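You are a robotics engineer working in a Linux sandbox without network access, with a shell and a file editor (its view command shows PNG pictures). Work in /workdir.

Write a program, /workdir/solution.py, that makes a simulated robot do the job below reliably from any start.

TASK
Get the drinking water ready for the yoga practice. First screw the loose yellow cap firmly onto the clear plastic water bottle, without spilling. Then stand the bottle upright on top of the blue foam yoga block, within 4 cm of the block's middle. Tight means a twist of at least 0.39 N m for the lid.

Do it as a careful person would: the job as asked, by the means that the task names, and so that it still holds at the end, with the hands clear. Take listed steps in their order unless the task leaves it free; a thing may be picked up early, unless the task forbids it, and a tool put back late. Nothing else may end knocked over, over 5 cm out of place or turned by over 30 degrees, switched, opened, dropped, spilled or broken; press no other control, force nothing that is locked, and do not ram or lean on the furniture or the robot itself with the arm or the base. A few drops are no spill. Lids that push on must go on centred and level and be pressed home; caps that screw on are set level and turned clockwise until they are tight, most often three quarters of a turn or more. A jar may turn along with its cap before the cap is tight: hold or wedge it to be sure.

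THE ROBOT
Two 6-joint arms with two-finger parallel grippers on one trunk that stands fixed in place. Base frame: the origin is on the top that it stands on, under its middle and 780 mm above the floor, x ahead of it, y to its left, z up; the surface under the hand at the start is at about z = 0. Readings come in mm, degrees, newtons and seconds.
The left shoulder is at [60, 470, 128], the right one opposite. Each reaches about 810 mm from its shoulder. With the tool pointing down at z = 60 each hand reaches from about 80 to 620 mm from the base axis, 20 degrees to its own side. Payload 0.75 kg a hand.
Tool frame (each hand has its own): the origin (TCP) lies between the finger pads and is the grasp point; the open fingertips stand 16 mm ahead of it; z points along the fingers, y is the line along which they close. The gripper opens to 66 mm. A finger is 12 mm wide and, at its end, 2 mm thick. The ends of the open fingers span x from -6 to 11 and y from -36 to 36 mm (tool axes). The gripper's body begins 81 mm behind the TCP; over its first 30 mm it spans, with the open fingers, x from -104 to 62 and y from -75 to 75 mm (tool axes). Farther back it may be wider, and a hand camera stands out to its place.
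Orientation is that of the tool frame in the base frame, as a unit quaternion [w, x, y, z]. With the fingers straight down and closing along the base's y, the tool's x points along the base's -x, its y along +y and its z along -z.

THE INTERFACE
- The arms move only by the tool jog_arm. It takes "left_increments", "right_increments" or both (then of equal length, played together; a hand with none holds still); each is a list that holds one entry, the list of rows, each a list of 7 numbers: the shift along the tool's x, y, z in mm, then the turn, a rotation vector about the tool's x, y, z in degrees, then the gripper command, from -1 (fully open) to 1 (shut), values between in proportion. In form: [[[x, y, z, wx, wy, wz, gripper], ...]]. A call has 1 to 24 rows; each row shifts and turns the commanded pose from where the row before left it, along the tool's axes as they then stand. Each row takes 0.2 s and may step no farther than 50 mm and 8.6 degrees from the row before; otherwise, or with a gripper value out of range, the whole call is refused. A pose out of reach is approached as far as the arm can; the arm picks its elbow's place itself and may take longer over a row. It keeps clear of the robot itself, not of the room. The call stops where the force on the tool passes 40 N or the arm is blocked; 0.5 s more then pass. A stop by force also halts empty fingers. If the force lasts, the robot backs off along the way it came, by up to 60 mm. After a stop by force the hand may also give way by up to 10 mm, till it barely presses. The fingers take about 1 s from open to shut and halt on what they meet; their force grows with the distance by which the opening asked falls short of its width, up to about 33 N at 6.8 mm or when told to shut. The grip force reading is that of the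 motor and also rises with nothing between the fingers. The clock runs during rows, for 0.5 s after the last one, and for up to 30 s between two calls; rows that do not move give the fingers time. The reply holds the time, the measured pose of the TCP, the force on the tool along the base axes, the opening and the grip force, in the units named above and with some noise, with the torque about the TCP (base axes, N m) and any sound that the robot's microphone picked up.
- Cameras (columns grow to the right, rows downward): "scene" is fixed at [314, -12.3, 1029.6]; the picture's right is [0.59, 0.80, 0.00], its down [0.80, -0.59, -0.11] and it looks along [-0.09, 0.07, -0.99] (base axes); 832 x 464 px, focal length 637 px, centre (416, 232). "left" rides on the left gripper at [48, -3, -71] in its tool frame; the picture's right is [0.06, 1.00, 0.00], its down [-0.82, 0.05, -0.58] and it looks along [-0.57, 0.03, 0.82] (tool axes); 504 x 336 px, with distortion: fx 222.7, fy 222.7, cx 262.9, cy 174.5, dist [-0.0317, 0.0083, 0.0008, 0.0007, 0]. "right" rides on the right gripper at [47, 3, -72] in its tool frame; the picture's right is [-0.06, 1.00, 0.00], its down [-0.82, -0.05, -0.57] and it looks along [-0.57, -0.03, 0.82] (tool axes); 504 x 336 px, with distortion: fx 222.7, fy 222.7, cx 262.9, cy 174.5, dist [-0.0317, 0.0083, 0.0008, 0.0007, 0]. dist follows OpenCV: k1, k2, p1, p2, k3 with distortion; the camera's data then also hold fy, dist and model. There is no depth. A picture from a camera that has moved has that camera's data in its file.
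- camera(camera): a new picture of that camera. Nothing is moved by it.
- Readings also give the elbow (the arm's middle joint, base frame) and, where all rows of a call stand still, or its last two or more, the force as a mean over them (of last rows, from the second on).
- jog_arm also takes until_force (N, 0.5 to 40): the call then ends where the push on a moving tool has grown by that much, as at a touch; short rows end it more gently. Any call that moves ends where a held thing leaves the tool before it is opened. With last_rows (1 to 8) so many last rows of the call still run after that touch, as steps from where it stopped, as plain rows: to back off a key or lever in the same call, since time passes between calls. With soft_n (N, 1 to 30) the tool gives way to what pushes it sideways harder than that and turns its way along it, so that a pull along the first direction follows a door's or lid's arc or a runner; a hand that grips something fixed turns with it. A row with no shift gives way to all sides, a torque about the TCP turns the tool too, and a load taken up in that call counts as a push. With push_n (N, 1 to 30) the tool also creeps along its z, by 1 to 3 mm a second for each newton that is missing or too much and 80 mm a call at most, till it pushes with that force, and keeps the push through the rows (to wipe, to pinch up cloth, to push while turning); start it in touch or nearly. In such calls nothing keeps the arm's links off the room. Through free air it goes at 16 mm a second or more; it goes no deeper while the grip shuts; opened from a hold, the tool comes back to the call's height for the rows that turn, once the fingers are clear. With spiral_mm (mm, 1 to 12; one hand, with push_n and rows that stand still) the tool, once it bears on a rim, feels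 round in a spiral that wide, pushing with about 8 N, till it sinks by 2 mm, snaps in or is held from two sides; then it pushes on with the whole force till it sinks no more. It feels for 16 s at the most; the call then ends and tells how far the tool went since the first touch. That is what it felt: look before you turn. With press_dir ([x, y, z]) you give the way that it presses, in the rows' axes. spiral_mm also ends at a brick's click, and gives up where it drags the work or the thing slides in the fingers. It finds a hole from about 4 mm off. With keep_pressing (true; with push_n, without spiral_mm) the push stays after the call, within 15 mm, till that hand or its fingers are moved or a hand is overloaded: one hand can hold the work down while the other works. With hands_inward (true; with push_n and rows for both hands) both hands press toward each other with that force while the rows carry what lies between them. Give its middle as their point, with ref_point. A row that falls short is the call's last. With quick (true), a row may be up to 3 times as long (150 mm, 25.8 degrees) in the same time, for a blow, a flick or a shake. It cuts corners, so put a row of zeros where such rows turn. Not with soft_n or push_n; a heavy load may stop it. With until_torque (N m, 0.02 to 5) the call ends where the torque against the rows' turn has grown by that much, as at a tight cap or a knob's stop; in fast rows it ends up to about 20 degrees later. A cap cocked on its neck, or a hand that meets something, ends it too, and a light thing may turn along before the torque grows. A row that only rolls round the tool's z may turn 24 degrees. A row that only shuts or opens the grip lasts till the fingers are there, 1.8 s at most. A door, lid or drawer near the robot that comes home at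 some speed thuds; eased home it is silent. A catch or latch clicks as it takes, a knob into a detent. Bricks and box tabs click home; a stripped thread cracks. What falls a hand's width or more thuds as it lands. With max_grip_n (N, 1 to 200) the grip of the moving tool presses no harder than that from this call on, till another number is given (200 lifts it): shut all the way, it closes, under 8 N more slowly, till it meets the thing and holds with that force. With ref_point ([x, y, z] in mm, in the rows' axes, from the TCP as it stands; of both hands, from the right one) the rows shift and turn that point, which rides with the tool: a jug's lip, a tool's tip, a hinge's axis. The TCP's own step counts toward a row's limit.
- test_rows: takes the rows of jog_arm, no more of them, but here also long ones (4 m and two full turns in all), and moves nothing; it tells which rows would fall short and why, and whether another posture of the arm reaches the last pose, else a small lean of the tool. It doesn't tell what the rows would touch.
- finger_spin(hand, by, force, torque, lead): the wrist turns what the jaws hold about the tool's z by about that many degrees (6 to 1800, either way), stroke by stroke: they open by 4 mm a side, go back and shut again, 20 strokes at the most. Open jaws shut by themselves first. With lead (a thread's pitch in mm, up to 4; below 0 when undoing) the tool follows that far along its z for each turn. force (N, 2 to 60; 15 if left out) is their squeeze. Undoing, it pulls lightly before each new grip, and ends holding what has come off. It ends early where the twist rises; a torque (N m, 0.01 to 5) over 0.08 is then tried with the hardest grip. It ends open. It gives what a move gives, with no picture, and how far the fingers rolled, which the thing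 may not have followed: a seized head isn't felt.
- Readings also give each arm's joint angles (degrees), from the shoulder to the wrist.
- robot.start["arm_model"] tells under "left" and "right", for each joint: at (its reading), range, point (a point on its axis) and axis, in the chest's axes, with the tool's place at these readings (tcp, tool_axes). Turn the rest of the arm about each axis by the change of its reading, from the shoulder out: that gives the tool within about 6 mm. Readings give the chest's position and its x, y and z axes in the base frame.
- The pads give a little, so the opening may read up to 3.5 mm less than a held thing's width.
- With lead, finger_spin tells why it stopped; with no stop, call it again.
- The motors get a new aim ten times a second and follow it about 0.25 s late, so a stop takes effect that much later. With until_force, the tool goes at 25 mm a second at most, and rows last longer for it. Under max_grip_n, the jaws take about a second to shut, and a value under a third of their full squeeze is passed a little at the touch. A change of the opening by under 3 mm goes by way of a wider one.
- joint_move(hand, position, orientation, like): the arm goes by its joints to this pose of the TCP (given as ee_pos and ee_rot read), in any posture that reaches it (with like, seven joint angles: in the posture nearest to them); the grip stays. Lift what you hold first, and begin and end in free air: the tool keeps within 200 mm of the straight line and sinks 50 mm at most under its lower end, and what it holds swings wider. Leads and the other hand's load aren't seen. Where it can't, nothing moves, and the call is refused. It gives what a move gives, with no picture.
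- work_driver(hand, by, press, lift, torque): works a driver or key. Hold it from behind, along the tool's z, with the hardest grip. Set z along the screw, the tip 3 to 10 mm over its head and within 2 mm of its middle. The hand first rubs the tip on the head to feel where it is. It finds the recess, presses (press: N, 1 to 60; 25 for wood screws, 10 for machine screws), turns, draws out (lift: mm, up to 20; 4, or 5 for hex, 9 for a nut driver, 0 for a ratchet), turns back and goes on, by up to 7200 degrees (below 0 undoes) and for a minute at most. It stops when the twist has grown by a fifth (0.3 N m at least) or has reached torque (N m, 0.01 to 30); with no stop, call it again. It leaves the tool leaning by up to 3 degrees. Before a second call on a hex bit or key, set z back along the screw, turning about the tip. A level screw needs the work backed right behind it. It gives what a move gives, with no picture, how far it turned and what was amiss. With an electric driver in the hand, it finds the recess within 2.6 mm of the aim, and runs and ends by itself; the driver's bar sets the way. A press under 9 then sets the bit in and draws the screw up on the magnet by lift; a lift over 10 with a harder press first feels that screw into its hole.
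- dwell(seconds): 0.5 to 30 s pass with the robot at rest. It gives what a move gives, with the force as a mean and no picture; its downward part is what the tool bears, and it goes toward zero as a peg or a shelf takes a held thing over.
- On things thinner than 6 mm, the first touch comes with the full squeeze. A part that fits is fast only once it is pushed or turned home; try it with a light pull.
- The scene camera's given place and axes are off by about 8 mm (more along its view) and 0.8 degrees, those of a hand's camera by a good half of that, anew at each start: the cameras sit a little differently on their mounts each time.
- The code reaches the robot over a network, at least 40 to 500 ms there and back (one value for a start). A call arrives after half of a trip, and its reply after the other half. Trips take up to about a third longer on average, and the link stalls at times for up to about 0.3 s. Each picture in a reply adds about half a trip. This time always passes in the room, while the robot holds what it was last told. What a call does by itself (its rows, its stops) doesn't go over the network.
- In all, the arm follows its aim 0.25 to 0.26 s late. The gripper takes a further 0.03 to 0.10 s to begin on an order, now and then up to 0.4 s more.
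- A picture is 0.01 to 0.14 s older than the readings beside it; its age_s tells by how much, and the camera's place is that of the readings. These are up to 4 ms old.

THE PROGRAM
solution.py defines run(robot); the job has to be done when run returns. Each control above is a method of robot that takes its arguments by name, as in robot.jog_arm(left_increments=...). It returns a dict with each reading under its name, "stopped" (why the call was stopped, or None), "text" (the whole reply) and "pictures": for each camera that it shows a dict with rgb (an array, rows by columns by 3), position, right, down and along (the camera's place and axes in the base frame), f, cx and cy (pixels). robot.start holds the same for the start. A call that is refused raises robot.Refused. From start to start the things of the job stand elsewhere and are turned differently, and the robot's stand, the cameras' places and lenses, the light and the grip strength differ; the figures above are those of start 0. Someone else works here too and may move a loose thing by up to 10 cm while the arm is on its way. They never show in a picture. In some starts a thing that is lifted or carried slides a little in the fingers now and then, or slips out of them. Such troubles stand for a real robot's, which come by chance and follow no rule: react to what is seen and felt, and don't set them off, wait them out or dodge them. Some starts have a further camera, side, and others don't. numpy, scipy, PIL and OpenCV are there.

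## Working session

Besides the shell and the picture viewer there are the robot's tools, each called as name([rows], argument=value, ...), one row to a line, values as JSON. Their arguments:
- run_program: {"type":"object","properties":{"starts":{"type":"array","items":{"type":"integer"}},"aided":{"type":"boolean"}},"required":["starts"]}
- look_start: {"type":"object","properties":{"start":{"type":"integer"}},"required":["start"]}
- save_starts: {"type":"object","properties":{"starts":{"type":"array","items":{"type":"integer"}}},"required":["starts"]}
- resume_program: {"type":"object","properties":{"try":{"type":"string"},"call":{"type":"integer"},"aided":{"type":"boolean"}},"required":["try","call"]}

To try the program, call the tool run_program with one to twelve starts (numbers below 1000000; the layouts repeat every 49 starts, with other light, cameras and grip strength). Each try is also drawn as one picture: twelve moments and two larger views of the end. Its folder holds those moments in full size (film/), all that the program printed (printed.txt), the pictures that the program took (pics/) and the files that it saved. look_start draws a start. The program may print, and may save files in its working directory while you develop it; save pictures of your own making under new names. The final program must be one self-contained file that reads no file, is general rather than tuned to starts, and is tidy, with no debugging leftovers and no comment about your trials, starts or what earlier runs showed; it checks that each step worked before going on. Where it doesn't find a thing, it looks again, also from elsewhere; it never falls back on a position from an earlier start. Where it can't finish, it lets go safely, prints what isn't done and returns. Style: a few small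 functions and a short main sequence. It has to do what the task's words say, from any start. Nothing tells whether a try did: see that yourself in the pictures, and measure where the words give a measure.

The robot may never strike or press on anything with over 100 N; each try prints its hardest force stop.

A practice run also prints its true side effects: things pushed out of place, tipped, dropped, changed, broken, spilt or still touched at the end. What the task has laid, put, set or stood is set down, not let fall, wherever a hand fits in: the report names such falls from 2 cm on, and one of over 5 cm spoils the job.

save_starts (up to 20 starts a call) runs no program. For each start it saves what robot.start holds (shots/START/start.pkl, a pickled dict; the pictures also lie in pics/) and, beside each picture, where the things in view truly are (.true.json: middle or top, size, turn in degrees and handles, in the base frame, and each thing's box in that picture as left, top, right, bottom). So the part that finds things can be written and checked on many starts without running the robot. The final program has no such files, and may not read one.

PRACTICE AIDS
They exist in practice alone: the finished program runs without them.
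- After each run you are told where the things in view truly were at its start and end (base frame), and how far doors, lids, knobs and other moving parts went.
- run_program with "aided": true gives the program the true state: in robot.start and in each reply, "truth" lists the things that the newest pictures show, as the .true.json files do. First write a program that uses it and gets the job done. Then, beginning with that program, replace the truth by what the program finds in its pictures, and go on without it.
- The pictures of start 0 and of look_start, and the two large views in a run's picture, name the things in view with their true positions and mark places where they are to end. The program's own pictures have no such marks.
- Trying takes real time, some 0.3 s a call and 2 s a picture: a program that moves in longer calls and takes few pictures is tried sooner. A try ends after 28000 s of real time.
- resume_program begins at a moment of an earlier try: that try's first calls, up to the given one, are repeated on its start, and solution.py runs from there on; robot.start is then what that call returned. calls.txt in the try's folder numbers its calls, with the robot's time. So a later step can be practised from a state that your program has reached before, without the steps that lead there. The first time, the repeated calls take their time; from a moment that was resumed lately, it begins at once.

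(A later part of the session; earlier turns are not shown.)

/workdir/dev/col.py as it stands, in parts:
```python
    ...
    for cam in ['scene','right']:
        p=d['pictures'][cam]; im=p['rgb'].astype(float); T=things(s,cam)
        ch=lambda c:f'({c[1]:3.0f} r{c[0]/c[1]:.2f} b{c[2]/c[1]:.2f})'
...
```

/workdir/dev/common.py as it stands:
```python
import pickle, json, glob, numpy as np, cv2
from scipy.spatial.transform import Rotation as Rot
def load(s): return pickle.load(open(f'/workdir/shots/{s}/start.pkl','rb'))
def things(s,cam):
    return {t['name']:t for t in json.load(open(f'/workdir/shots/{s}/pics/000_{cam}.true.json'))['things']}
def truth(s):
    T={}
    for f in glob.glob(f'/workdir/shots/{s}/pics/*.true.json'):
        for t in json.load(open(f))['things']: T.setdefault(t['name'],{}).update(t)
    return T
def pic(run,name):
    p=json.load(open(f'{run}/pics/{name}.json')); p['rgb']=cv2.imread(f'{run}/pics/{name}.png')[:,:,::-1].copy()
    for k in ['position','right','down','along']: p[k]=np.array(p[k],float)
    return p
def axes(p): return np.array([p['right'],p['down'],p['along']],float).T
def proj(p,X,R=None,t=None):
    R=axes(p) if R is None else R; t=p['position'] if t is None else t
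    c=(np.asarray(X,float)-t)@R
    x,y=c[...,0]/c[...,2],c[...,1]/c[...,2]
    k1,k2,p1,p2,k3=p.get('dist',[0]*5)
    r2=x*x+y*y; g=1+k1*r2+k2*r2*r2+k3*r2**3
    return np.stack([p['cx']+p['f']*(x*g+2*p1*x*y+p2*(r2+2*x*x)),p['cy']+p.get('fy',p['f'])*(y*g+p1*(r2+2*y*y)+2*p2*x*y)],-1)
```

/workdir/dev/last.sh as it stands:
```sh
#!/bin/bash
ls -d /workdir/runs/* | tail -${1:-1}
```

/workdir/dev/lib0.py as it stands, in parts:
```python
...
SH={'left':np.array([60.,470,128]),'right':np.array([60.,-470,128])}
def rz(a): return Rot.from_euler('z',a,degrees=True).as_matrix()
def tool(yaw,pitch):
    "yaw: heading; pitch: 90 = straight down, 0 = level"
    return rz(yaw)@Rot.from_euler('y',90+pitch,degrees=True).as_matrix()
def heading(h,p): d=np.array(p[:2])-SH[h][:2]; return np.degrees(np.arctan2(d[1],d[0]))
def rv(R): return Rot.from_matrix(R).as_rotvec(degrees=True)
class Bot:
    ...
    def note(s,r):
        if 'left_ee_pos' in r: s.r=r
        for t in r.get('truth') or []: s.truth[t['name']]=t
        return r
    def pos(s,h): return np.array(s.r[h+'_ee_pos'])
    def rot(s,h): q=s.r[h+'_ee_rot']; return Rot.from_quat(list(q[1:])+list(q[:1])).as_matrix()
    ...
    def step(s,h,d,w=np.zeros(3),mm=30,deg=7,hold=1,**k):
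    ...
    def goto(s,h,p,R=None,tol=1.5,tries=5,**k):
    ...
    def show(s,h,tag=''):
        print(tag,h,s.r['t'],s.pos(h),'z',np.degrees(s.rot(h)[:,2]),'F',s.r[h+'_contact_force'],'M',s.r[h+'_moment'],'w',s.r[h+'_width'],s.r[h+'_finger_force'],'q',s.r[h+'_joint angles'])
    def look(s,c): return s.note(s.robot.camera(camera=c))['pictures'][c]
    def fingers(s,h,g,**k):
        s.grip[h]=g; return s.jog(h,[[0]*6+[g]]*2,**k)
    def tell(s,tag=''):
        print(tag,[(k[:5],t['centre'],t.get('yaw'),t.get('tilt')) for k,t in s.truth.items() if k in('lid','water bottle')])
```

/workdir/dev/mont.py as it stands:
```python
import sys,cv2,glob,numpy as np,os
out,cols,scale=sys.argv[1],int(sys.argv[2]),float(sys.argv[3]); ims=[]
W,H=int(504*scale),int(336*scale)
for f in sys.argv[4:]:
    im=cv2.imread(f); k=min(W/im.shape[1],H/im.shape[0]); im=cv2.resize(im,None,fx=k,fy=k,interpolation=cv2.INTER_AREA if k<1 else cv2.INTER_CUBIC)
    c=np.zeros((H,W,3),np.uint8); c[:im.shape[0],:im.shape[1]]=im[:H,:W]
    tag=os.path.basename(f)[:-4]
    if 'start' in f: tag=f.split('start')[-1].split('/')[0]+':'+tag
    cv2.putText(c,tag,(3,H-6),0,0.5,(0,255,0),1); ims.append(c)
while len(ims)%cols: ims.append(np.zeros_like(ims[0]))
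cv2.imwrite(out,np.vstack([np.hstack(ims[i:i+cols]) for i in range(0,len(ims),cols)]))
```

View /workdir/dev/m.png

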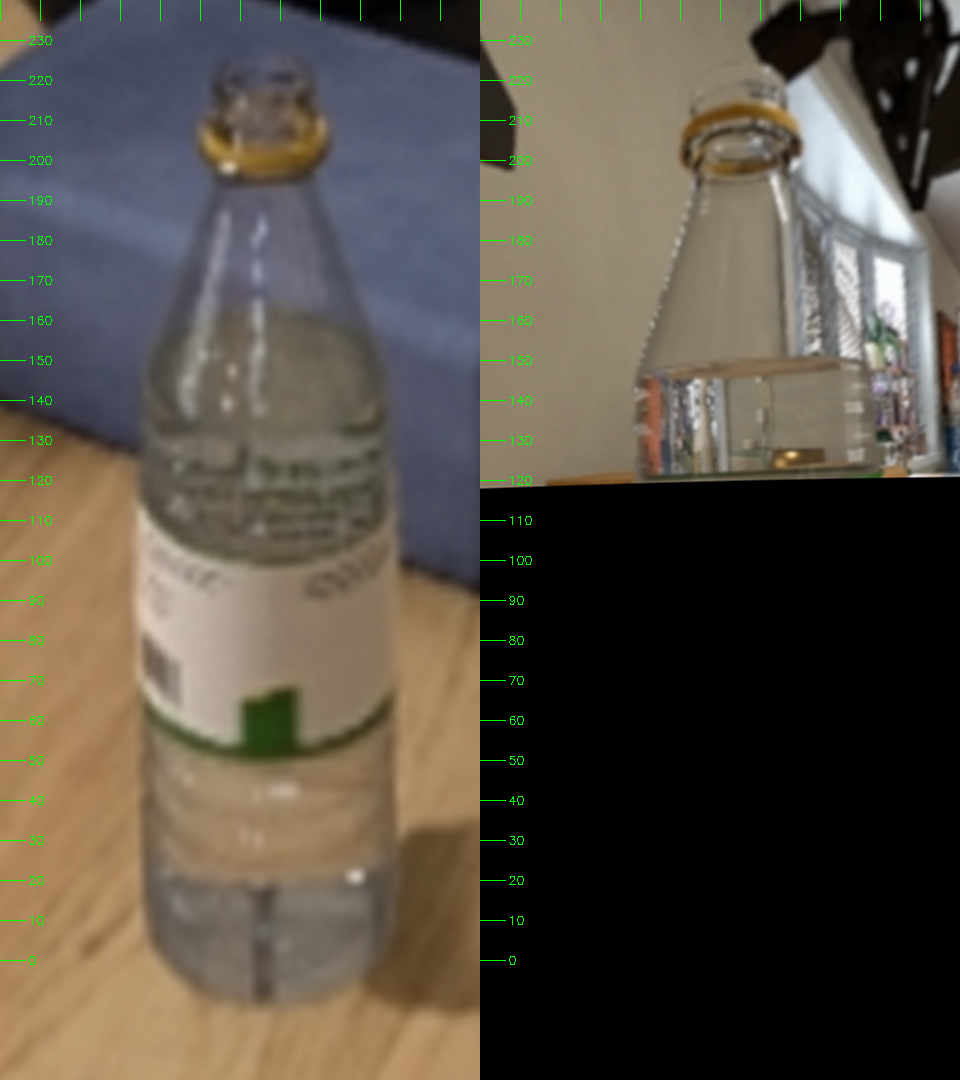

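```bash
cd /workdir/dev; cat > ortho.py <<'E'
from common import *
ims=[]
for s,cam in [(23,'scene'),(20,'scene'),(39,'scene'),(38,'scene')]:
    p=load(s)['pictures'][cam]
    ys,xs=np.meshgrid(np.arange(900,-800,-2.),np.arange(900,-300,-2.))
    uv=proj(p,np.stack([xs,ys,0*xs],-1)).astype(np.float32)
    a=cv2.remap(p['rgb'][:,:,::-1],uv[...,0],uv[...,1],cv2.INTER_CUBIC)
    for y in range(-700,900,100): cv2.line(a,((900-y)//2,0),((900-y)//2,600),(0,255,0),1); cv2.putText(a,str(y),((900-y)//2+2,12),0,.4,(0,255,255),1)
    for x in range(-200,900,100): cv2.line(a,(0,(900-x)//2),(30,(900-x)//2),(0,255,0),1); cv2.putText(a,str(x),(2,(900-x)//2-2),0,.4,(0,255,255),1)
    ims.append(a)
cv2.imwrite('m.png',np.vstack([np.hstack(ims[:2]),np.hstack(ims[2:])]))
E
python3 ortho.py
```

```text
(no output)
```

View /workdir/dev/m.png

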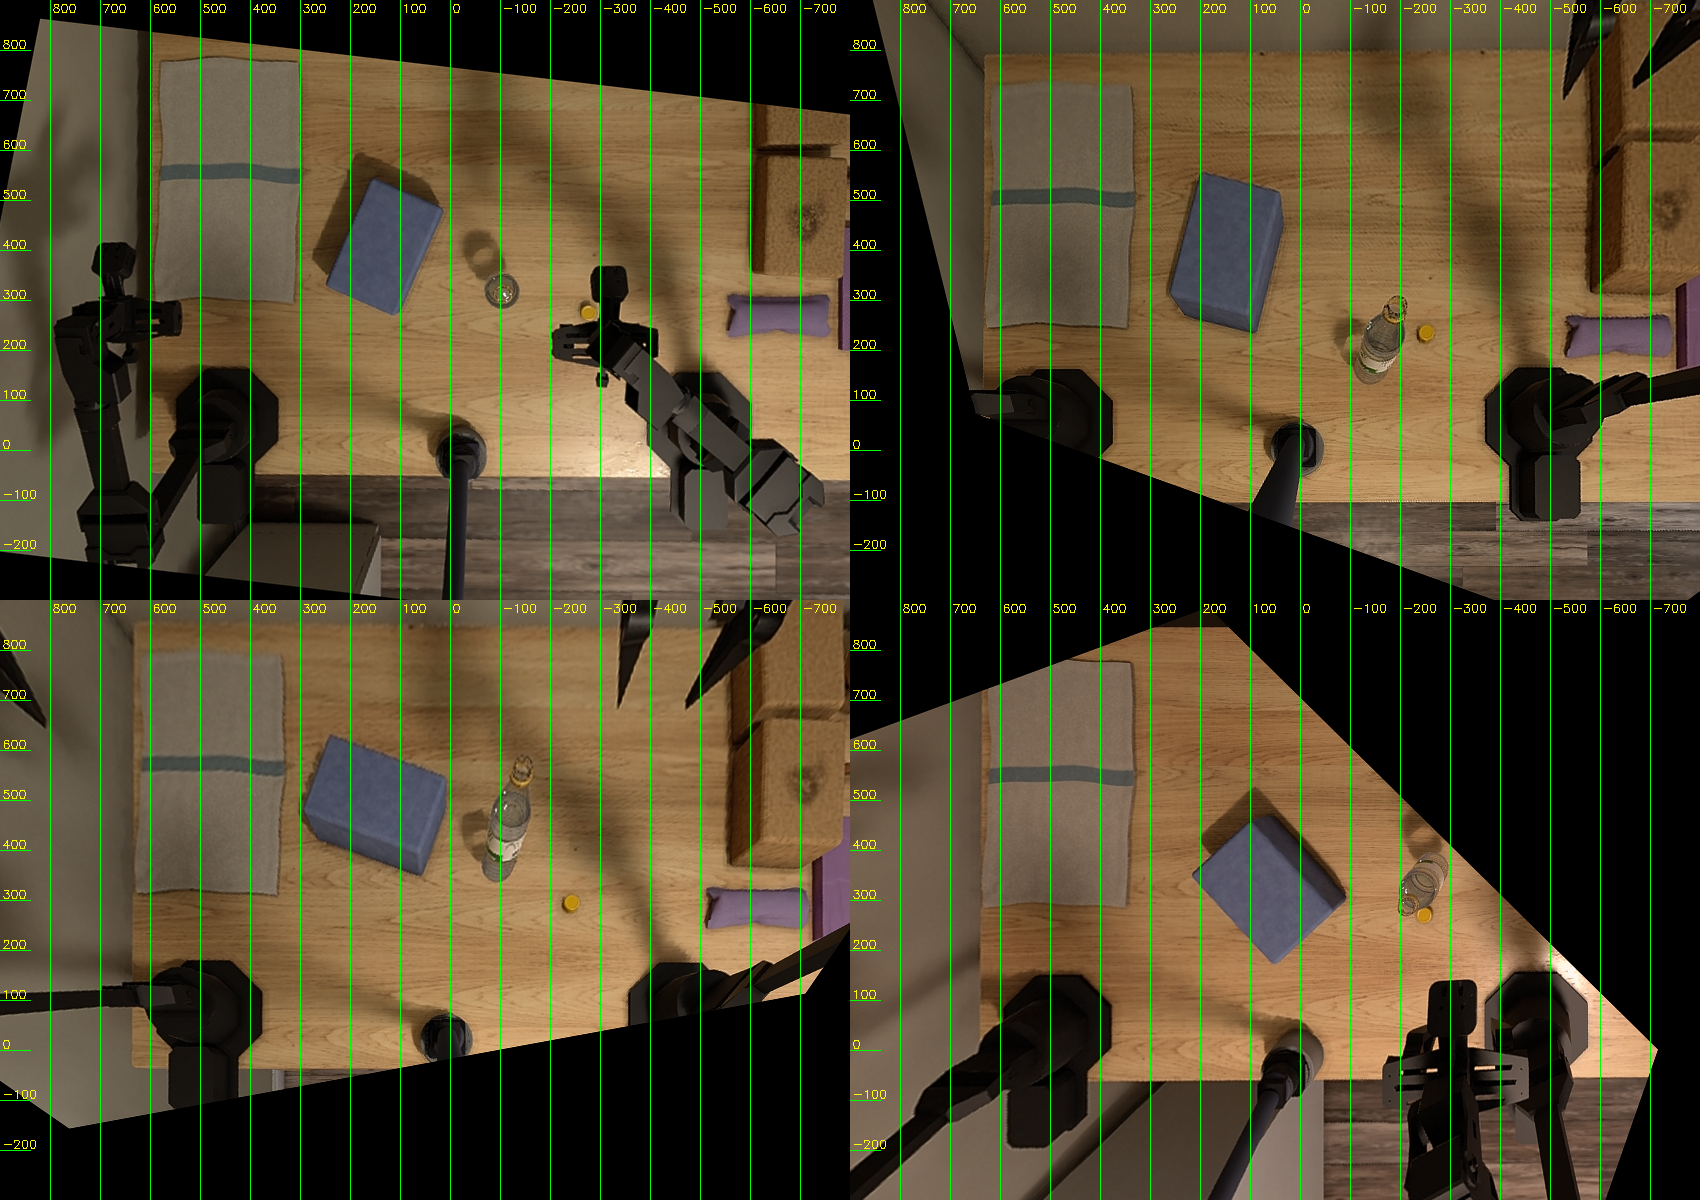

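```bash
cd /workdir/dev; cat > vis0.py <<'E'
import numpy as np, cv2
UP=np.array([0,0,1.])
def cam_axes(p): return np.array([p['right'],p['down'],p['along']],float).T
def project(p,X):
    c=(np.asarray(X,float)-p['position'])@cam_axes(p)
    z=np.maximum(c[...,2],1e-3); x,y=c[...,0]/z,c[...,1]/z
    k1,k2,p1,p2,k3=p.get('dist',[0]*5)
    r2=np.minimum(x*x+y*y,4); g=1+k1*r2+k2*r2*r2+k3*r2**3
    return np.stack([p['cx']+p['f']*(x*g+2*p1*x*y+p2*(r2+2*x*x)),p['cy']+p.get('fy',p['f'])*(y*g+p1*(r2+2*y*y)+2*p2*x*y)],-1)
def sample(im,uv):
    f=uv.reshape(-1,uv.shape[-2],2).astype(np.float32)
    return cv2.remap(im,f,None,cv2.INTER_LINEAR).reshape(uv.shape[:-1])
def yellow(p):
    im=cv2.GaussianBlur(p['rgb'].astype(np.float32),(0,0),0.6); R,G,B=im[...,0],im[...,1],im[...,2]
    return np.clip((np.minimum(G,0.85*R)-1.5*B)/(G+25),0,None).astype(np.float32)
def outline(p,c,r,h,up=UP,n=48):
    "points round an upright disc as seen from the camera, and the outward directions"
    v=p['position']-c; above=np.sign(v@up); e=v-up*(v@up); e/=np.linalg.norm(e)
    a=(np.arange(n)+.5)*2*np.pi/n; d=np.outer(np.cos(a),e)+np.outer(np.sin(a),np.cross(up,e))
    near=(d@v>r)
    return d*r+np.outer(np.where(near,-h,h)*above,up),d,np.cos(a)
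def search(p,score,c,lat,dep,levels=7,n=7):
    c=np.array(c,float)
    for i in range(levels):
        v=c-p['position']; v/=np.linalg.norm(v); e=np.cross(v,p['down']); e/=np.linalg.norm(e); f=np.cross(v,e)
        m=int(max(n,2*lat/1.0+1))|1 if i==0 else n; k=int(max(n,2*dep/6+1))|1 if i==0 else n
        g=np.stack(np.meshgrid(np.linspace(-lat,lat,m),np.linspace(-lat,lat,m),np.linspace(-dep,dep,k)),-1).reshape(-1,3)
        C=c+g@np.array([e,f,v]); s=np.concatenate([score(C[j:j+20000],c) for j in range(0,len(C),20000)]); c=C[s.argmax()]
        lat,dep=(1.5,8) if i==0 else (lat*.6,dep*.6)
    return c,s.max()
def fit_cap(p,c,lat=25,dep=20,up=UP):
    Y=yellow(p)
    def score(C,c):
        o,d,_=outline(p,c,16,5.5,up); w=1.2*np.linalg.norm(c-p['position'])/p['f']
        return (sample(Y,project(p,C[:,None]+o-w*d))-sample(Y,project(p,C[:,None]+o+w*d))).mean(1)
    return search(p,score,c,lat,dep)
def fit_ring(p,c,lat=25,dep=20,up=UP,arc=-1.1):
    Y=cv2.GaussianBlur(yellow(p),(0,0),0.7)
    def score(C,c):
        o,d,ca=outline(p,c,15,0,up); v=c-p['position']; v/=np.linalg.norm(v)
        t=np.cross(up,d); nn=np.cross(t,v); nn/=np.linalg.norm(nn,axis=1)[:,None]; w=3.5
        W=np.where(ca>-.2,1,.4)*(ca>arc)
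        on,a,b=[sample(Y,project(p,C[:,None]+o+k*w*nn)) for k in(0,1,-1)]
        return (on-(a+b)/2)@W/W.sum()
    return search(p,score,c,lat,dep)
E
cat > t1.py <<'E'
from common import *
from vis0 import *
import time
np.set_printoptions(precision=1,suppress=True,linewidth=200)
R='../runs/006_start8'; ims=[]
for n,f,c in [(k,fit_cap,[280,-150,6.5]) for k in['006_right','010_right','012_right','014_right']]+[(k,fit_ring,[269,-6,199]) for k in['024_right','028_right','040_left','047_left','054_left']]:
    p=pic(R,n); t=time.time(); x,s=f(p,c); print(n,p['position'],x-c,round(float(s),2),round(time.time()-t,2))
    o,_,_=outline(p,x,*((16,5.5) if f==fit_cap else (15,0))); u=project(p,x+o); m=u.mean(0).astype(int)
    im=cv2.resize(p['rgb'][:,:,::-1],None,fx=4,fy=4,interpolation=cv2.INTER_CUBIC)
    for q in u: cv2.circle(im,tuple(np.round(q*4+1.5).astype(int)),1,(255,0,0),-1)
    ims.append(im[m[1]*4-150:m[1]*4+150,m[0]*4-150:m[0]*4+150])
ims.append(ims[0]*0)
cv2.imwrite('m.png',np.vstack([np.hstack(ims[:5]),np.hstack(ims[5:])]))
E
python3 t1.py
```

```text
006_right [ 249.6 -188.   323.4] [-11.8   7.5   5.7] 0.4 0.4
010_right [ 250.4 -187.9  222. ] [-6.9  5.4 -4.2] 0.38 0.33
012_right [ 250.4 -188.5  154.2] [-3.1  2.5 -6.2] 0.36 0.26
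014_right [ 250.1 -188.   117.3] [-1.2  1.3 -7. ] 0.34 0.27
024_right [244.8 -67.1 356.5] [-0.2  3.3 -5.9] 0.24 0.41
028_right [245.7 -48.7 322.9] [-0.8  1.9 -6.7] 0.28 0.41
040_left [173.3 195.1 135.1] [  6.1 -35.9  19.7] 0.12 0.47
047_left [189.7 154.8 128.4] [  5.2 -27.5  18.9] 0.1 0.4
054_left [202.9 125.1 129.3] [  3.8 -20.8  16.4] 0.15 0.45
```

View /workdir/dev/m.png

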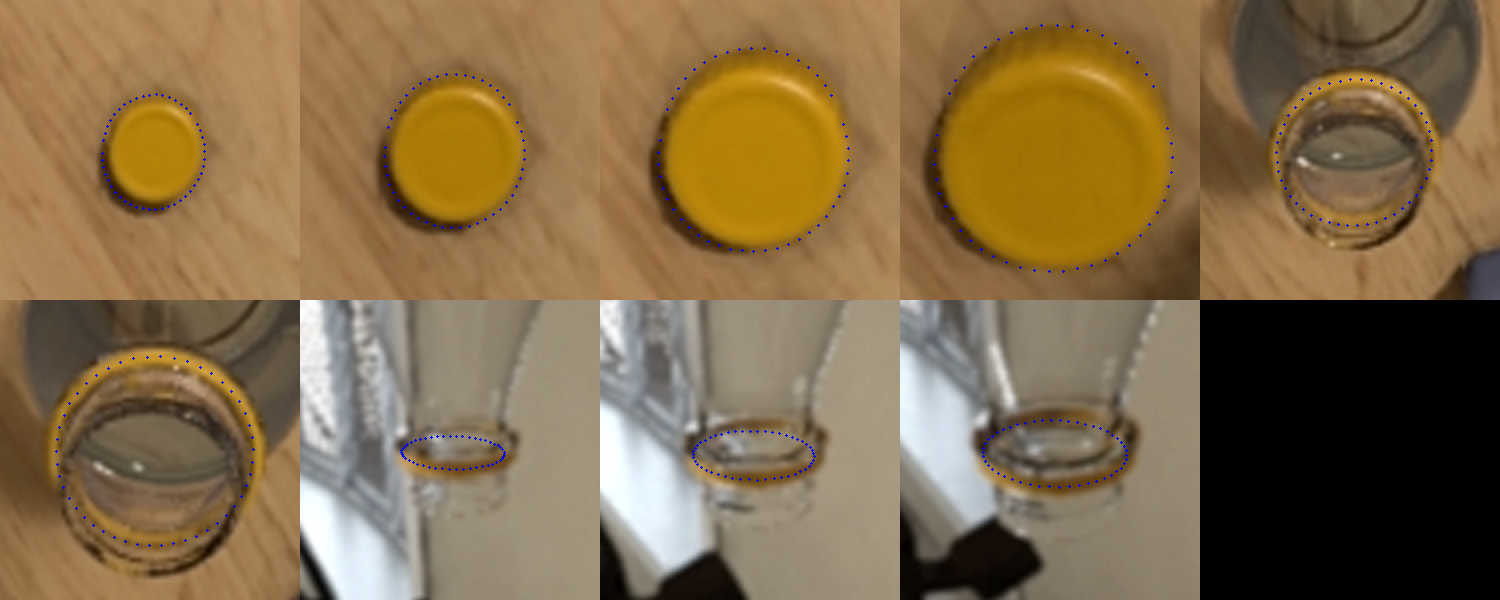

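```bash
cd /workdir; cat > dev/e2.py <<'E'
def ik(h,p,R):
    w=np.array(p)-199.7*R[:,2]-SH[h]; hd=np.degrees(np.arctan2(w[1],w[0])); r=np.hypot(w[0],w[1]); D=np.hypot(r,w[2])
    a=np.degrees(np.arccos(np.clip((305.9**2+D*D-300**2)/(2*305.9*D),-1,1))); b=np.degrees(np.arccos(np.clip((300**2+D*D-305.9**2)/(2*300*D),-1,1)))
    ang=np.degrees(np.arctan2(r,w[2])); q2=ang-a-11.3; fore=ang+b
    M=(rz(hd)@Rot.from_euler('y',fore,degrees=True).as_matrix()).T@R
    q6=np.degrees(np.arctan2(M[0,2],M[2,2]))
    return [hd*(1 if h=='right' else -1),q2,0,fore-q2,0,q6,0]
def jmove(b,h,p,R):
    q=Rot.from_matrix(R).as_quat()
    r=b.note(b.robot.joint_move(hand=h,position=[float(x) for x in p],orientation=[float(x) for x in np.r_[q[3],q[:3]]],like=[float(x) for x in ik(h,p,R)]))
    b.show(h,'jmove'); print(np.array(ik(h,p,R)))
def extra(r):
    print('  >>',[l for l in r['text'].split('\n') if not any(l.startswith(k) for k in ('t:','left_','right_','chest')) and 'joints allow' not in l])
def grip_for(w): return 1-2*w/66
def run(robot):
    b=Bot(robot); B=np.array(b.truth['water bottle']['centre']); C=np.array(b.truth['lid']['centre'])
    b.goto('right',[280,-300,300],tool(40,90),tol=15)
    hd=heading('left',B); u=rz(hd)[:,0]
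    b.goto('left',np.r_[SH['left'][:2],310]+u*300,tool(hd,90),tol=15)
    jmove(b,'left',np.r_[B[:2],240]-110*u,tool(hd,0))
    ring=np.r_[B[:2],199]
    for d in [110,60]:
        b.goto('left',np.r_[ring[:2],168]-d*u,tool(hd,0),tol=2); x,s=fit_ring(b.look('left'),ring,40); print('ring',x,s)
        n=np.cross(UP,u); ring=ring+n*((x-ring)@n)
    b.goto('left',np.r_[ring[:2],168],tool(hd,0),mm=10); x,s=fit_ring(b.look('left'),ring); print('ring',x,s)
    extra(b.fingers('left',1)); b.show('left'); b.look('left'); b.tell('gripped')
    b.step('left',[0,0,22],mm=6); b.show('left'); b.look('left'); b.tell('lifted')
    # cap
    hd=heading('right',C); R=tool(hd-60,90); seen=[]
    for z in [170,50]:
        b.goto('right',[C[0],C[1],z],R); p=b.look('right'); x,s=fit_cap(p,C); print('cap',x,s); seen.append(x)
    b.fingers('right',grip_for(50))
    b.goto('right',[x[0],x[1],x[2]+12],R,mm=8); p=b.look('right'); x,s=fit_cap(p,x); print('cap',x,s)
    extra(b.fingers('right',1)); b.show('right'); b.look('right'); b.tell('cap gripped')
    b.step('right',[0,0,60],mm=15); b.look('right'); b.tell('cap lifted')
    b.goto('right',[250,-260,265],R,tol=10)
    W=np.array([300,-110,b.pos('left')[2]]); hl=heading('left',W)
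    b.goto('left',W,tool(hl,0),mm=10,tol=3); b.look('left'); b.tell('carried')
    for i in range(6):
        b.step('left',[0,0,-5],hold=2); b.show('left'); b.look('left'); b.tell('lower')
    b.look('scene')
E
cat dev/lib0.py dev/vis0.py dev/e2.py > solution.py
```

```text
(no output)
```

run_program(starts=[8], aided=true)

```text
start 8: the program ran to its end; ended at 70 s after 53 calls; force stops 1, the hardest at 40 N; side effects: water bottle is still touched; water bottle/cap is still touched; picture: runs/007_start8/film.png
truly, at the start (base frame, mm): water bottle middle [269.0, -6.0, 107.0], turned -155.0 degrees; foam yoga block middle [177.0, 223.0, 38.0], turned 171.0 degrees; lid middle [280.0, -150.0, 7.0], turned -90.0 degrees
truly, at the end (base frame, mm): water bottle middle [294.0, -72.0, 105.0], turned -155.0 degrees; foam yoga block middle [177.0, 223.0, 38.0], turned 171.0 degrees; lid middle [248.0, -259.0, 261.0], turned -93.0 degrees; flaxseed eye pillow middle [276.0, -525.0, 12.0]; cork yoga block middle [470.0, -550.0, 38.0], turned -2.0 degrees
[  0.4   0.6 -57.3] F [-0.4, -2.9, 3.1] M [0.4, -0.01, 0.06] w 51.4 0.0 q [55.0, 17.2, 0.0, 109.6, 0.1, 52.5, 58.9]
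cap [ 283.1 -153.3   -0.2] 0.3504808
  >> ['head pan, tilt: [32.8, 54.5]', 'stops so far: 1, the hardest at 40 N']
 right 50.9 [ 282.4 -150.5   17.4] z [  0.6   1.  -57.3] F [0.6, 0.0, 0.1] M [-0.09, -0.06, 0.05] w 30.6 32.8 q [55.0, 17.2, 0.0, 109.7, 0.2, 52.1, 58.9]
cap gripped [('water', [270.0, -2.0, 107.0], -155.0, 0), ('lid', [280.0, -148.0, 7.0], -90.0, 0)]
cap lifted [('water', [269.0, -2.0, 107.0], -155.0, 0), ('lid', [278.0, -152.0, 55.0], -90.0, 1)]
goto1 right 56.1 [ 247.3 -258.1  267.4] z [  0.1   0.3 -57.3] F [0.1, 1.9, -7.3] M [0.24, -0.21, 0.02] w 30.4 32.9 q [48.4, -14.3, 0.0, 97.8, 0.2, 96.2, 52.9]
goto1 left 59.2 [ 300.2 -107.4  180.6] z [ 22.  -52.9  -0.7] F [-5.0, 14.8, 1.0] M [-0.18, -0.16, -0.04] w 25.3 33.1 q [67.4, 27.1, 0.0, 101.0, 0.2, -37.4, -0.1]
carried [('water', [294.0, -70.0, 106.0], -155.0, 27), ('lid', [247.0, -258.0, 259.0], -93.0, 1)]
 left 61.0 [ 300.2 -107.9  180.5] z [ 22.1 -52.9  -0.4] F [-3.7, 12.2, 5.1] M [0.76, 0.18, -0.07] w 24.8 33.2 q [67.5, 27.3, 0.0, 100.9, 0.2, -37.8, -0.2]
lower [('water', [294.0, -70.0, 106.0], -155.0, 27), ('lid', [247.0, -258.0, 259.0], -93.0, 1)]
 left 62.6 [ 300.2 -108.7  180.2] z [ 22.1 -52.9   0.3] F [-3.7, 10.2, 6.8] M [0.71, 0.32, 0.03] w 24.8 33.2 q [67.5, 27.7, 0.0, 100.8, 0.2, -38.8, -0.2]
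lower [('water', [294.0, -71.0, 106.0], -155.0, 27), ('lid', [248.0, -259.0, 260.0], -93.0, 1)]
 left 64.3 [ 300.5 -109.4  180. ] z [ 22.1 -52.8   0.9] F [-3.5, 7.5, 8.7] M [0.73, 0.32, 0.02] w 24.8 33.0 q [67.5, 28.1, 0.0, 100.7, 0.2, -39.6, -0.2]
lower [('water', [294.0, -71.0, 106.0], -155.0, 27), ('lid', [248.0, -259.0, 260.0], -93.0, 1)]
 left 66.0 [ 300.6 -109.8  179.8] z [ 22.1 -52.9   1.5] F [-2.5, 7.1, 10.6] M [0.69, 0.27, 0.02] w 24.8 32.9 q [67.5, 28.4, 0.0, 100.6, 0.2, -40.5, -0.2]
lower [('water', [294.0, -72.0, 105.0], -155.0, 28), ('lid', [248.0, -259.0, 260.0], -93.0, 1)]
 left 67.7 [ 300.6 -110.6  179.5] z [ 22.  -52.9   2.1] F [-2.9, 5.8, 12.6] M [0.66, 0.24, -0.01] w 24.8 32.6 q [67.5, 28.8, 0.0, 100.5, 0.2, -41.3, -0.2]
lower [('water', [294.0, -72.0, 105.0], -155.0, 28), ('lid', [248.0, -259.0, 261.0], -93.0, 1)]
 left 69.4 [ 300.4 -111.   179.4] z [ 21.9 -52.9   2.7] F [-1.2, 2.1, 14.0] M [0.7, 0.22, 0.02] w 24.8 33.3 q [67.5, 29.1, 0.0, 100.5, 0.1, -42.3, -0.2]
lower [('water', [294.0, -72.0, 105.0], -155.0, 28), ('lid', [248.0, -259.0, 261.0], -93.0, 1)]
```

```bash
cd /workdir; R=$(dev/last.sh); head -c 5500 $R/printed.txt | cut -c1-210; ls $R/pics/*.png | wc -l; python3 dev/mont.py dev/m.png 4 0.9 $(ls $R/pics/*.png | grep -v 000_ | sed -n '2,11p;17,18p')
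```

```text
goto1 right 2.3 [ 281.  -299.6  297.8] z [ -0.5   0.1 -57.3] F [8.9, 7.4, 8.0] M [-0.28, 0.19, -0.03] w 65.8 0.1 q [37.4, -13.6, 0.0, 91.3, 0.4, 102.8, -2.4]
goto1 left 5.3 [181.4 193.3 306.7] z [  0.    0.7 -57.3] F [5.2, -10.4, 7.5] M [0.18, -0.01, 0.03] w 66.0 0.0 q [66.5, -8.7, 0.0, 84.6, -0.3, 104.7, 0.4]
jmove left 9.0 [225.2  91.6 228.3] z [ 22.8 -52.5  -1.9] F [3.4, -11.1, -1.7] M [0.4, 0.2, 0.09] w 66.0 0.1 q [66.2, -13.3, 0.0, 144.9, -0.6, -39.6, 0.5]
[ 66.3 -14.9   0.  145.    0.  -40.1   0. ]
goto3 left 12.8 [225.1  94.8 166.6] z [ 23.3 -52.4   0. ] F [-0.6, -1.4, 8.0] M [0.33, 0.12, 0.01] w 66.0 0.0 q [66.4, 0.5, 0.0, 150.0, 0.3, -60.4, -0.1]
ring [276.9 -42.7 212.7] 0.1094861204680278
goto2 left 17.1 [238.7  45.9 167.3] z [ 22.9 -52.5  -0.2] F [-1.9, 10.2, 3.5] M [-0.28, -0.13, -0.09] w 66.0 0.2 q [67.8, 7.0, 0.0, 139.7, 1.7, -56.5, -0.8]
ring [268.9 -18.8 201.6] 0.12925189684451052
goto4 left 25.8 [265.   -8.5 167.9] z [ 22.8 -52.6   0.2] F [1.0, -2.7, -1.8] M [0.3, 0.1, 0.0] w 66.0 0.1 q [67.0, 14.9, 0.0, 126.7, 0.7, -51.8, -0.4]
ring [270.1 -15.  200.9] 0.17929659360439018
  >> ['head pan, tilt: [32.8, 54.5]']
 left 28.8 [264.8  -8.8 168.6] z [ 23.1 -52.4   0.4] F [2.5, -2.6, -0.4] M [0.37, 0.23, -0.06] w 39.5 31.7 q [67.3, 14.9, 0.0, 126.7, 1.5, -52.0, -0.7]
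gripped [('water', [270.0, -5.0, 107.0], -155.0, 0), ('lid', [280.0, -150.0, 7.0], -90.0, 0)]
 left 31.4 [263.3  -8.  175.7] z [ 22.9 -52.5  -1.4] F [-1.5, -0.1, -11.8] M [-0.3, -0.05, 0.07] w 34.6 30.2 q [67.3, 12.6, 0.0, 126.6, 1.1, -47.7, -0.5]
lifted [('water', [269.0, -3.0, 107.0], -156.0, 0), ('lid', [280.0, -150.0, 7.0], -90.0, 0)]
goto2 right 35.3 [ 281.3 -150.   170.7] z [  0.5  -0.1 -57.3] F [-5.6, -10.6, -3.3] M [-0.22, 0.08, 0.05] w 65.8 0.1 q [55.6, 6.4, 0.0, 93.0, -0.4, 80.4, 60.1]
cap [ 274.1 -146.5    4.8] 0.40121076
goto3 right 40.4 [ 279.8 -149.9   48.9] z [ -0.2   0.1 -57.3] F [-1.3, 0.9, 3.8] M [-0.09, 0.19, -0.01] w 65.8 0.1 q [55.4, 14.3, 0.0, 106.9, 0.3, 58.9, 59.6]
cap [ 281.2 -152.2   -0.9] 0.3516507
STOP stopped in row 2 (right hand): the force on the tool passed its limit at 40 N (the readings are from after the stop); the commanded pose is now the measured one
goto3 right 48.6 [ 282.3 -151.9   17.4] z [  0.4   0.6 -57.3] F [-0.4, -2.9, 3.1] M [0.4, -0.01, 0.06] w 51.4 0.0 q [55.0, 17.2, 0.0, 109.6, 0.1, 52.5, 58.9]
cap [ 283.1 -153.3   -0.2] 0.3504808
  >> ['head pan, tilt: [32.8, 54.5]', 'stops so far: 1, the hardest at 40 N']
 right 50.9 [ 282.4 -150.5   17.4] z [  0.6   1.  -57.3] F [0.6, 0.0, 0.1] M [-0.09, -0.06, 0.05] w 30.6 32.8 q [55.0, 17.2, 0.0, 109.7, 0.2, 52.1, 58.9]
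cap gripped [('water', [270.0, -2.0, 107.0], -155.0, 0), ('lid', [280.0, -148.0, 7.0], -90.0, 0)]
cap lifted [('water', [269.0, -2.0, 107.0], -155.0, 0), ('lid', [278.0, -152.0, 55.0], -90.0, 1)]
goto1 right 56.1 [ 247.3 -258.1  267.4] z [  0.1   0.3 -57.3] F [0.1, 1.9, -7.3] M [0.24, -0.21, 0.02] w 30.4 32.9 q [48.4, -14.3, 0.0, 97.8, 0.2, 96.2, 52.9]
goto1 left 59.2 [ 300.2 -107.4  180.6] z [ 22.  -52.9  -0.7] F [-5.0, 14.8, 1.0] M [-0.18, -0.16, -0.04] w 25.3 33.1 q [67.4, 27.1, 0.0, 101.0, 0.2, -37.4, -0.1]
carried [('water', [294.0, -70.0, 106.0], -155.0, 27), ('lid', [247.0, -258.0, 259.0], -93.0, 1)]
 left 61.0 [ 300.2 -107.9  180.5] z [ 22.1 -52.9  -0.4] F [-3.7, 12.2, 5.1] M [0.76, 0.18, -0.07] w 24.8 33.2 q [67.5, 27.3, 0.0, 100.9, 0.2, -37.8, -0.2]
lower [('water', [294.0, -70.0, 106.0], -155.0, 27), ('lid', [247.0, -258.0, 259.0], -93.0, 1)]
 left 62.6 [ 300.2 -108.7  180.2] z [ 22.1 -52.9   0.3] F [-3.7, 10.2, 6.8] M [0.71, 0.32, 0.03] w 24.8 33.2 q [67.5, 27.7, 0.0, 100.8, 0.2, -38.8, -0.2]
lower [('water', [294.0, -71.0, 106.0], -155.0, 27), ('lid', [248.0, -259.0, 260.0], -93.0, 1)]
 left 64.3 [ 300.5 -109.4  180. ] z [ 22.1 -52.8   0.9] F [-3.5, 7.5, 8.7] M [0.73, 0.32, 0.02] w 24.8 33.0 q [67.5, 28.1, 0.0, 100.7, 0.2, -39.6, -0.2]
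lower [('water', [294.0, -71.0, 106.0], -155.0, 27), ('lid', [248.0, -259.0, 260.0], -93.0, 1)]
 left 66.0 [ 300.6 -109.8  179.8] z [ 22.1 -52.9   1.5] F [-2.5, 7.1, 10.6] M [0.69, 0.27, 0.02] w 24.8 32.9 q [67.5, 28.4, 0.0, 100.6, 0.2, -40.5, -0.2]
lower [('water', [294.0, -72.0, 105.0], -155.0, 28), ('lid', [248.0, -259.0, 260.0], -93.0, 1)]
 left 67.7 [ 300.6 -110.6  179.5] z [ 22.  -52.9   2.1] F [-2.9, 5.8, 12.6] M [0.66, 0.24, -0.01] w 24.8 32.6 q [67.5, 28.8, 0.0, 100.5, 0.2, -41.3, -0.2]
lower [('water', [294.0, -72.0, 105.0], -155.0, 28), ('lid', [248.0, -259.0, 261.0], -93.0, 1)]
 left 69.4 [ 300.4 -111.   179.4] z [ 21.9 -52.9   2.7] F [-1.2, 2.1, 14.0] M [0.7, 0.22, 0.02] w 24.8 33.3 q [67.5, 29.1, 0.0, 100.5, 0.1, -42.3, -0.2]
lower [('water', [294.0, -72.0, 105.0], -155.0, 28), ('lid', [248.0, -259.0, 261.0], -93.0, 1)]
22
```

View /workdir/dev/m.png

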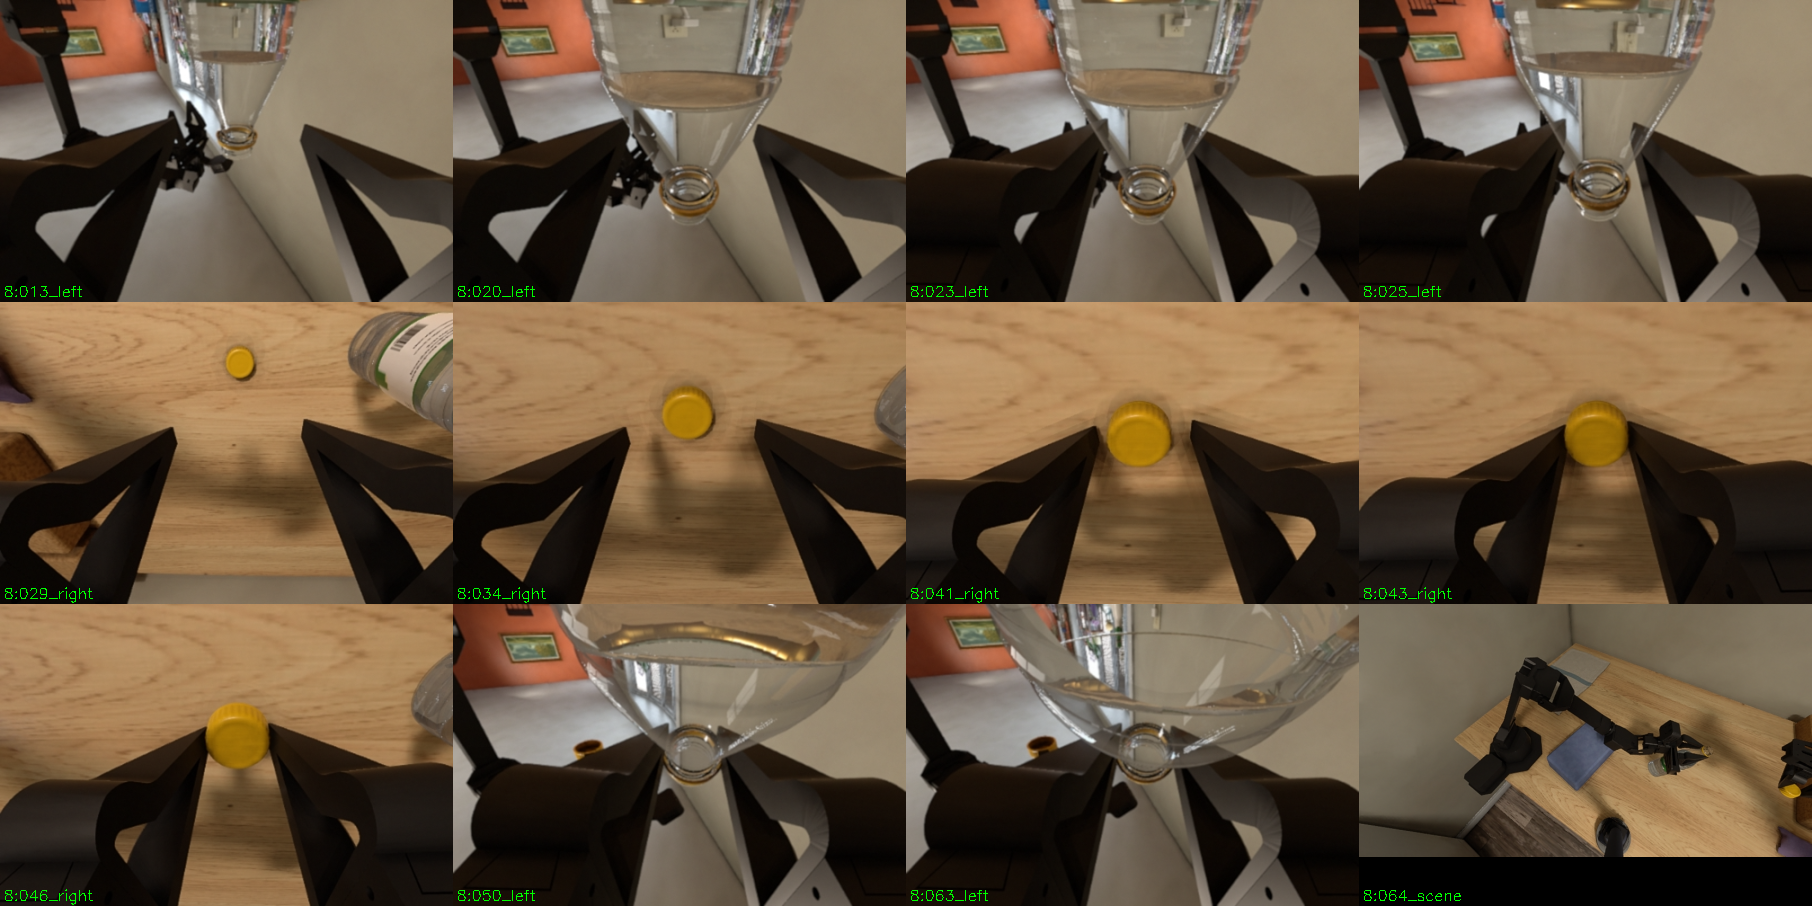

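```bash
cd /workdir; sed -n '17,24p' runs/007_start8/calls.txt; python3 - <<'E'
s=open('dev/e2.py').read()
head=s[:s.index('def run(robot)')]
open('dev/lib1.py','w').write(head)
E
cat > dev/e3.py <<'E'
def run(robot):
    b=Bot(robot); b.show('left'); R=b.rot('left'); p=b.pos('left')
    hd=heading('left',p); R=tool(hd,0)
    b.goto('left',[p[0],p[1],184],R,mm=8)
    b.fingers('left',1); b.show('left'); b.look('left'); b.tell('gripped')
    for i in range(9):
        b.step('left',[0,0,5],rv(R@b.rot('left').T)*.5,hold=2); b.show('left'); b.look('left'); b.tell('lifted')
    W=np.array([300,-110,b.pos('left')[2]]); hl=heading('left',W)
    b.goto('left',W,tool(hl,0),mm=10,tol=3); b.look('left'); b.tell('carried')
    for i in range(9):
        b.step('left',[0,0,-5],rv(tool(hl,0)@b.rot('left').T)*.5,hold=2); b.show('left'); b.look('left'); b.tell('lower')
E
cat dev/lib0.py dev/vis0.py dev/lib1.py dev/e3.py > solution.py
```

```text
17 28.8 s jog_arm
18 29.0 s camera
19 31.4 s jog_arm
20 31.7 s camera
21 34.1 s jog_arm
22 35.3 s jog_arm
23 35.5 s camera
24 38.1 s jog_arm
```

resume_program(try="runs/007_start8", call=15, aided=true)

```text
start 8: the program ran to its end; ended at 67 s after 43 calls; force stops 0; side effects: water bottle is still touched; picture: runs/008_start8/film.png
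truly, at the start (base frame, mm): water bottle middle [269.0, -6.0, 107.0], turned -155.0 degrees; foam yoga block middle [177.0, 223.0, 38.0], turned 171.0 degrees; lid middle [280.0, -150.0, 7.0], turned -90.0 degrees
truly, at the end (base frame, mm): water bottle middle [310.0, -109.0, 107.0], turned -156.0 degrees; foam yoga block middle [177.0, 223.0, 38.0], turned 171.0 degrees; lid middle [280.0, -150.0, 7.0], turned -90.0 degrees; flaxseed eye pillow middle [276.0, -525.0, 12.0]; cork yoga block middle [470.0, -550.0, 38.0], turned -2.0 degrees
150.0, 7.0], -90.0, 0)]
goto2 left 50.7 [ 301.2 -110.4  218.4] z [ 22.1 -52.9  -0.2] F [-3.8, 13.5, -3.3] M [-0.35, -0.13, -0.04] w 23.5 33.1 q [67.5, 23.6, 0.0, 98.5, 0.4, -31.9, -0.5]
carried [('water', [310.0, -106.0, 133.0], -156.0, 3), ('lid', [280.0, -150.0, 7.0], -90.0, 0)]
 left 52.6 [ 301.4 -111.3  214.2] z [ 22.1 -52.9  -0.5] F [-2.7, 7.1, -0.1] M [0.41, 0.27, 0.03] w 23.5 33.1 q [67.5, 24.1, 0.0, 98.5, 0.5, -32.0, -0.5]
lower [('water', [310.0, -106.0, 129.0], -156.0, 3), ('lid', [280.0, -150.0, 7.0], -90.0, 0)]
 left 54.3 [ 300.1 -112.6  212. ] z [ 21.7 -53.    0. ] F [-2.3, 2.6, 0.7] M [0.4, 0.27, 0.08] w 23.5 33.3 q [67.5, 24.7, 0.0, 98.5, -0.5, -33.1, 0.4]
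lower [('water', [309.0, -108.0, 127.0], -157.0, 3), ('lid', [280.0, -150.0, 7.0], -90.0, 0)]
 left 56.0 [ 301.9 -112.9  207.6] z [ 22.1 -52.9   0.2] F [1.6, -3.5, 2.7] M [0.39, 0.28, 0.05] w 23.5 33.4 q [67.5, 25.3, 0.0, 98.5, 0.4, -34.1, -0.1]
lower [('water', [311.0, -109.0, 122.0], -156.0, 3), ('lid', [280.0, -150.0, 7.0], -90.0, 0)]
 left 57.7 [ 301.6 -112.7  202.8] z [ 22.1 -52.9   0.4] F [0.7, -2.4, 2.8] M [0.42, 0.31, -0.01] w 23.5 33.1 q [67.5, 25.8, 0.0, 98.8, 0.4, -35.0, -0.2]
lower [('water', [311.0, -109.0, 117.0], -156.0, 3), ('lid', [280.0, -150.0, 7.0], -90.0, 0)]
 left 59.4 [ 301.9 -113.1  197.3] z [ 22.  -52.9   0.3] F [1.0, -1.8, 2.1] M [0.4, 0.28, 0.05] w 23.5 32.7 q [67.5, 26.5, 0.0, 98.9, 0.3, -35.7, -0.2]
lower [('water', [311.0, -109.0, 112.0], -156.0, 3), ('lid', [280.0, -150.0, 7.0], -90.0, 0)]
 left 61.1 [ 300.  -113.7  193. ] z [ 21.6 -53.1  -0. ] F [-1.3, -0.6, 1.8] M [0.49, 0.27, 0.08] w 23.5 32.8 q [67.5, 26.8, 0.0, 99.1, -0.6, -35.8, 0.4]
lower [('water', [309.0, -109.0, 108.0], -157.0, 3), ('lid', [280.0, -150.0, 7.0], -90.0, 0)]
 left 62.9 [ 301.4 -113.1  192.9] z [ 22.  -52.9   0.6] F [1.1, -1.4, 2.7] M [0.44, 0.29, -0.04] w 23.5 33.0 q [67.5, 27.1, 0.0, 99.2, 0.1, -36.9, 0.0]
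lower [('water', [310.0, -109.0, 107.0], -156.0, 2), ('lid', [280.0, -150.0, 7.0], -90.0, 0)]
 left 64.7 [ 301.5 -113.2  193.1] z [ 22.  -52.9   1.3] F [-0.5, 0.9, 4.1] M [-0.09, 0.15, -0.06] w 23.4 33.2 q [67.5, 27.3, 0.0, 99.2, 0.2, -37.8, -0.1]
lower [('water', [310.0, -109.0, 107.0], -156.0, 2), ('lid', [280.0, -150.0, 7.0], -90.0, 0)]
 left 66.3 [ 301.5 -113.3  193.1] z [ 22.  -52.9   1.3] F [-1.0, 1.3, 7.1] M [0.31, 0.28, -0.03] w 23.2 32.9 q [67.5, 27.3, 0.0, 99.2, 0.2, -37.8, -0.1]
lower [('water', [310.0, -109.0, 107.0], -156.0, 2), ('lid', [280.0, -150.0, 7.0], -90.0, 0)]
```

```bash
cd /workdir; R=$(dev/last.sh); head -22 $R/printed.txt | cut -c1-130 | sed 's/, (.lid.*//'; python3 dev/mont.py dev/m.png 3 1.1 $(ls $R/pics/*.png | grep left| tail -20| sed -n '1p;9p;20p')
```

```text
 left 25.4 [264.9  -8.3 167.9] z [ 22.9 -52.5   0.2] F [1.7, -3.4, -2.0] M [0.42, 0.16, -0.01] w 66.0 0.1 q [67.1, 14.9, 0.0, 126.
goto2 left 28.2 [264.6  -8.3 184.2] z [ 22.2 -52.8  -0.4] F [-0.2, -0.4, -9.5] M [-0.39, -0.2, 0.02] w 66.0 0.2 q [66.7, 12.0, 0.0
 left 30.1 [263.9  -8.9 185.5] z [ 22.1 -52.8  -0.2] F [-2.2, -1.8, -3.2] M [-0.41, -0.08, 0.07] w 28.0 32.9 q [66.7, 11.9, 0.0, 1
gripped [('water', [270.0, -6.0, 107.0], -156.0, 0)
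 left 31.9 [265.2  -8.1 186.2] z [ 22.4 -52.7  -0.6] F [-0.1, -1.6, -2.5] M [0.31, 0.19, -0.01] w 27.8 32.9 q [66.7, 11.5, 0.0, 12
lifted [('water', [270.0, -5.0, 107.0], -155.0, 1)
 left 33.6 [265.   -7.6 189.9] z [ 22.5 -52.7  -0.4] F [-0.2, -1.4, -11.6] M [-0.39, -0.12, -0.03] w 25.1 32.9 q [66.7, 11.0, 0.0,
lifted [('water', [270.0, -5.0, 107.0], -155.0, 1)
 left 35.3 [264.9  -7.3 191.4] z [ 22.4 -52.7  -0.9] F [0.3, -0.7, -15.3] M [-0.41, -0.16, 0.01] w 24.0 33.1 q [66.7, 10.5, 0.0, 1
lifted [('water', [271.0, -3.0, 107.0], -155.0, 1)
 left 37.0 [266.   -7.5 193.4] z [ 23.  -52.5  -0.6] F [1.8, -2.5, -12.9] M [0.25, 0.11, -0.05] w 23.4 32.6 q [66.8, 10.4, 0.0, 12
lifted [('water', [275.0, -2.0, 108.0], -155.0, 3)
 left 38.8 [263.7  -7.8 199.2] z [ 22.3 -52.8   0.1] F [-1.4, -1.1, -14.9] M [-0.35, -0.11, 0.08] w 23.4 33.4 q [66.8, 9.8, 0.0, 1
lifted [('water', [273.0, -3.0, 114.0], -156.0, 3)
 left 40.5 [263.8  -7.9 203.5] z [ 22.3 -52.8  -0.2] F [-1.3, -2.0, -15.6] M [-0.44, -0.1, 0.05] w 23.4 33.0 q [66.8, 9.0, 0.0, 12
lifted [('water', [272.0, -3.0, 118.0], -156.0, 3)
 left 42.2 [265.1  -6.4 208.4] z [ 22.9 -52.5  -0.2] F [1.2, 0.7, -15.8] M [-0.38, -0.16, -0.03] w 23.5 33.5 q [66.9, 8.2, 0.0, 12
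lifted [('water', [274.0, -2.0, 123.0], -155.0, 3)
 left 43.9 [263.7  -6.9 213.5] z [ 22.4 -52.7  -0.2] F [-1.0, -0.5, -14.8] M [-0.43, -0.09, 0.05] w 23.5 32.5 q [66.8, 7.5, 0.0, 1
lifted [('water', [272.0, -2.0, 128.0], -156.0, 3)
 left 45.6 [263.9  -6.9 218.4] z [ 22.4 -52.7  -0.2] F [0.1, -0.4, -15.4] M [-0.38, -0.13, -0.03] w 23.5 33.3 q [66.8, 6.8, 0.0, 1
lifted [('water', [272.0, -2.0, 133.0], -156.0, 3)
```

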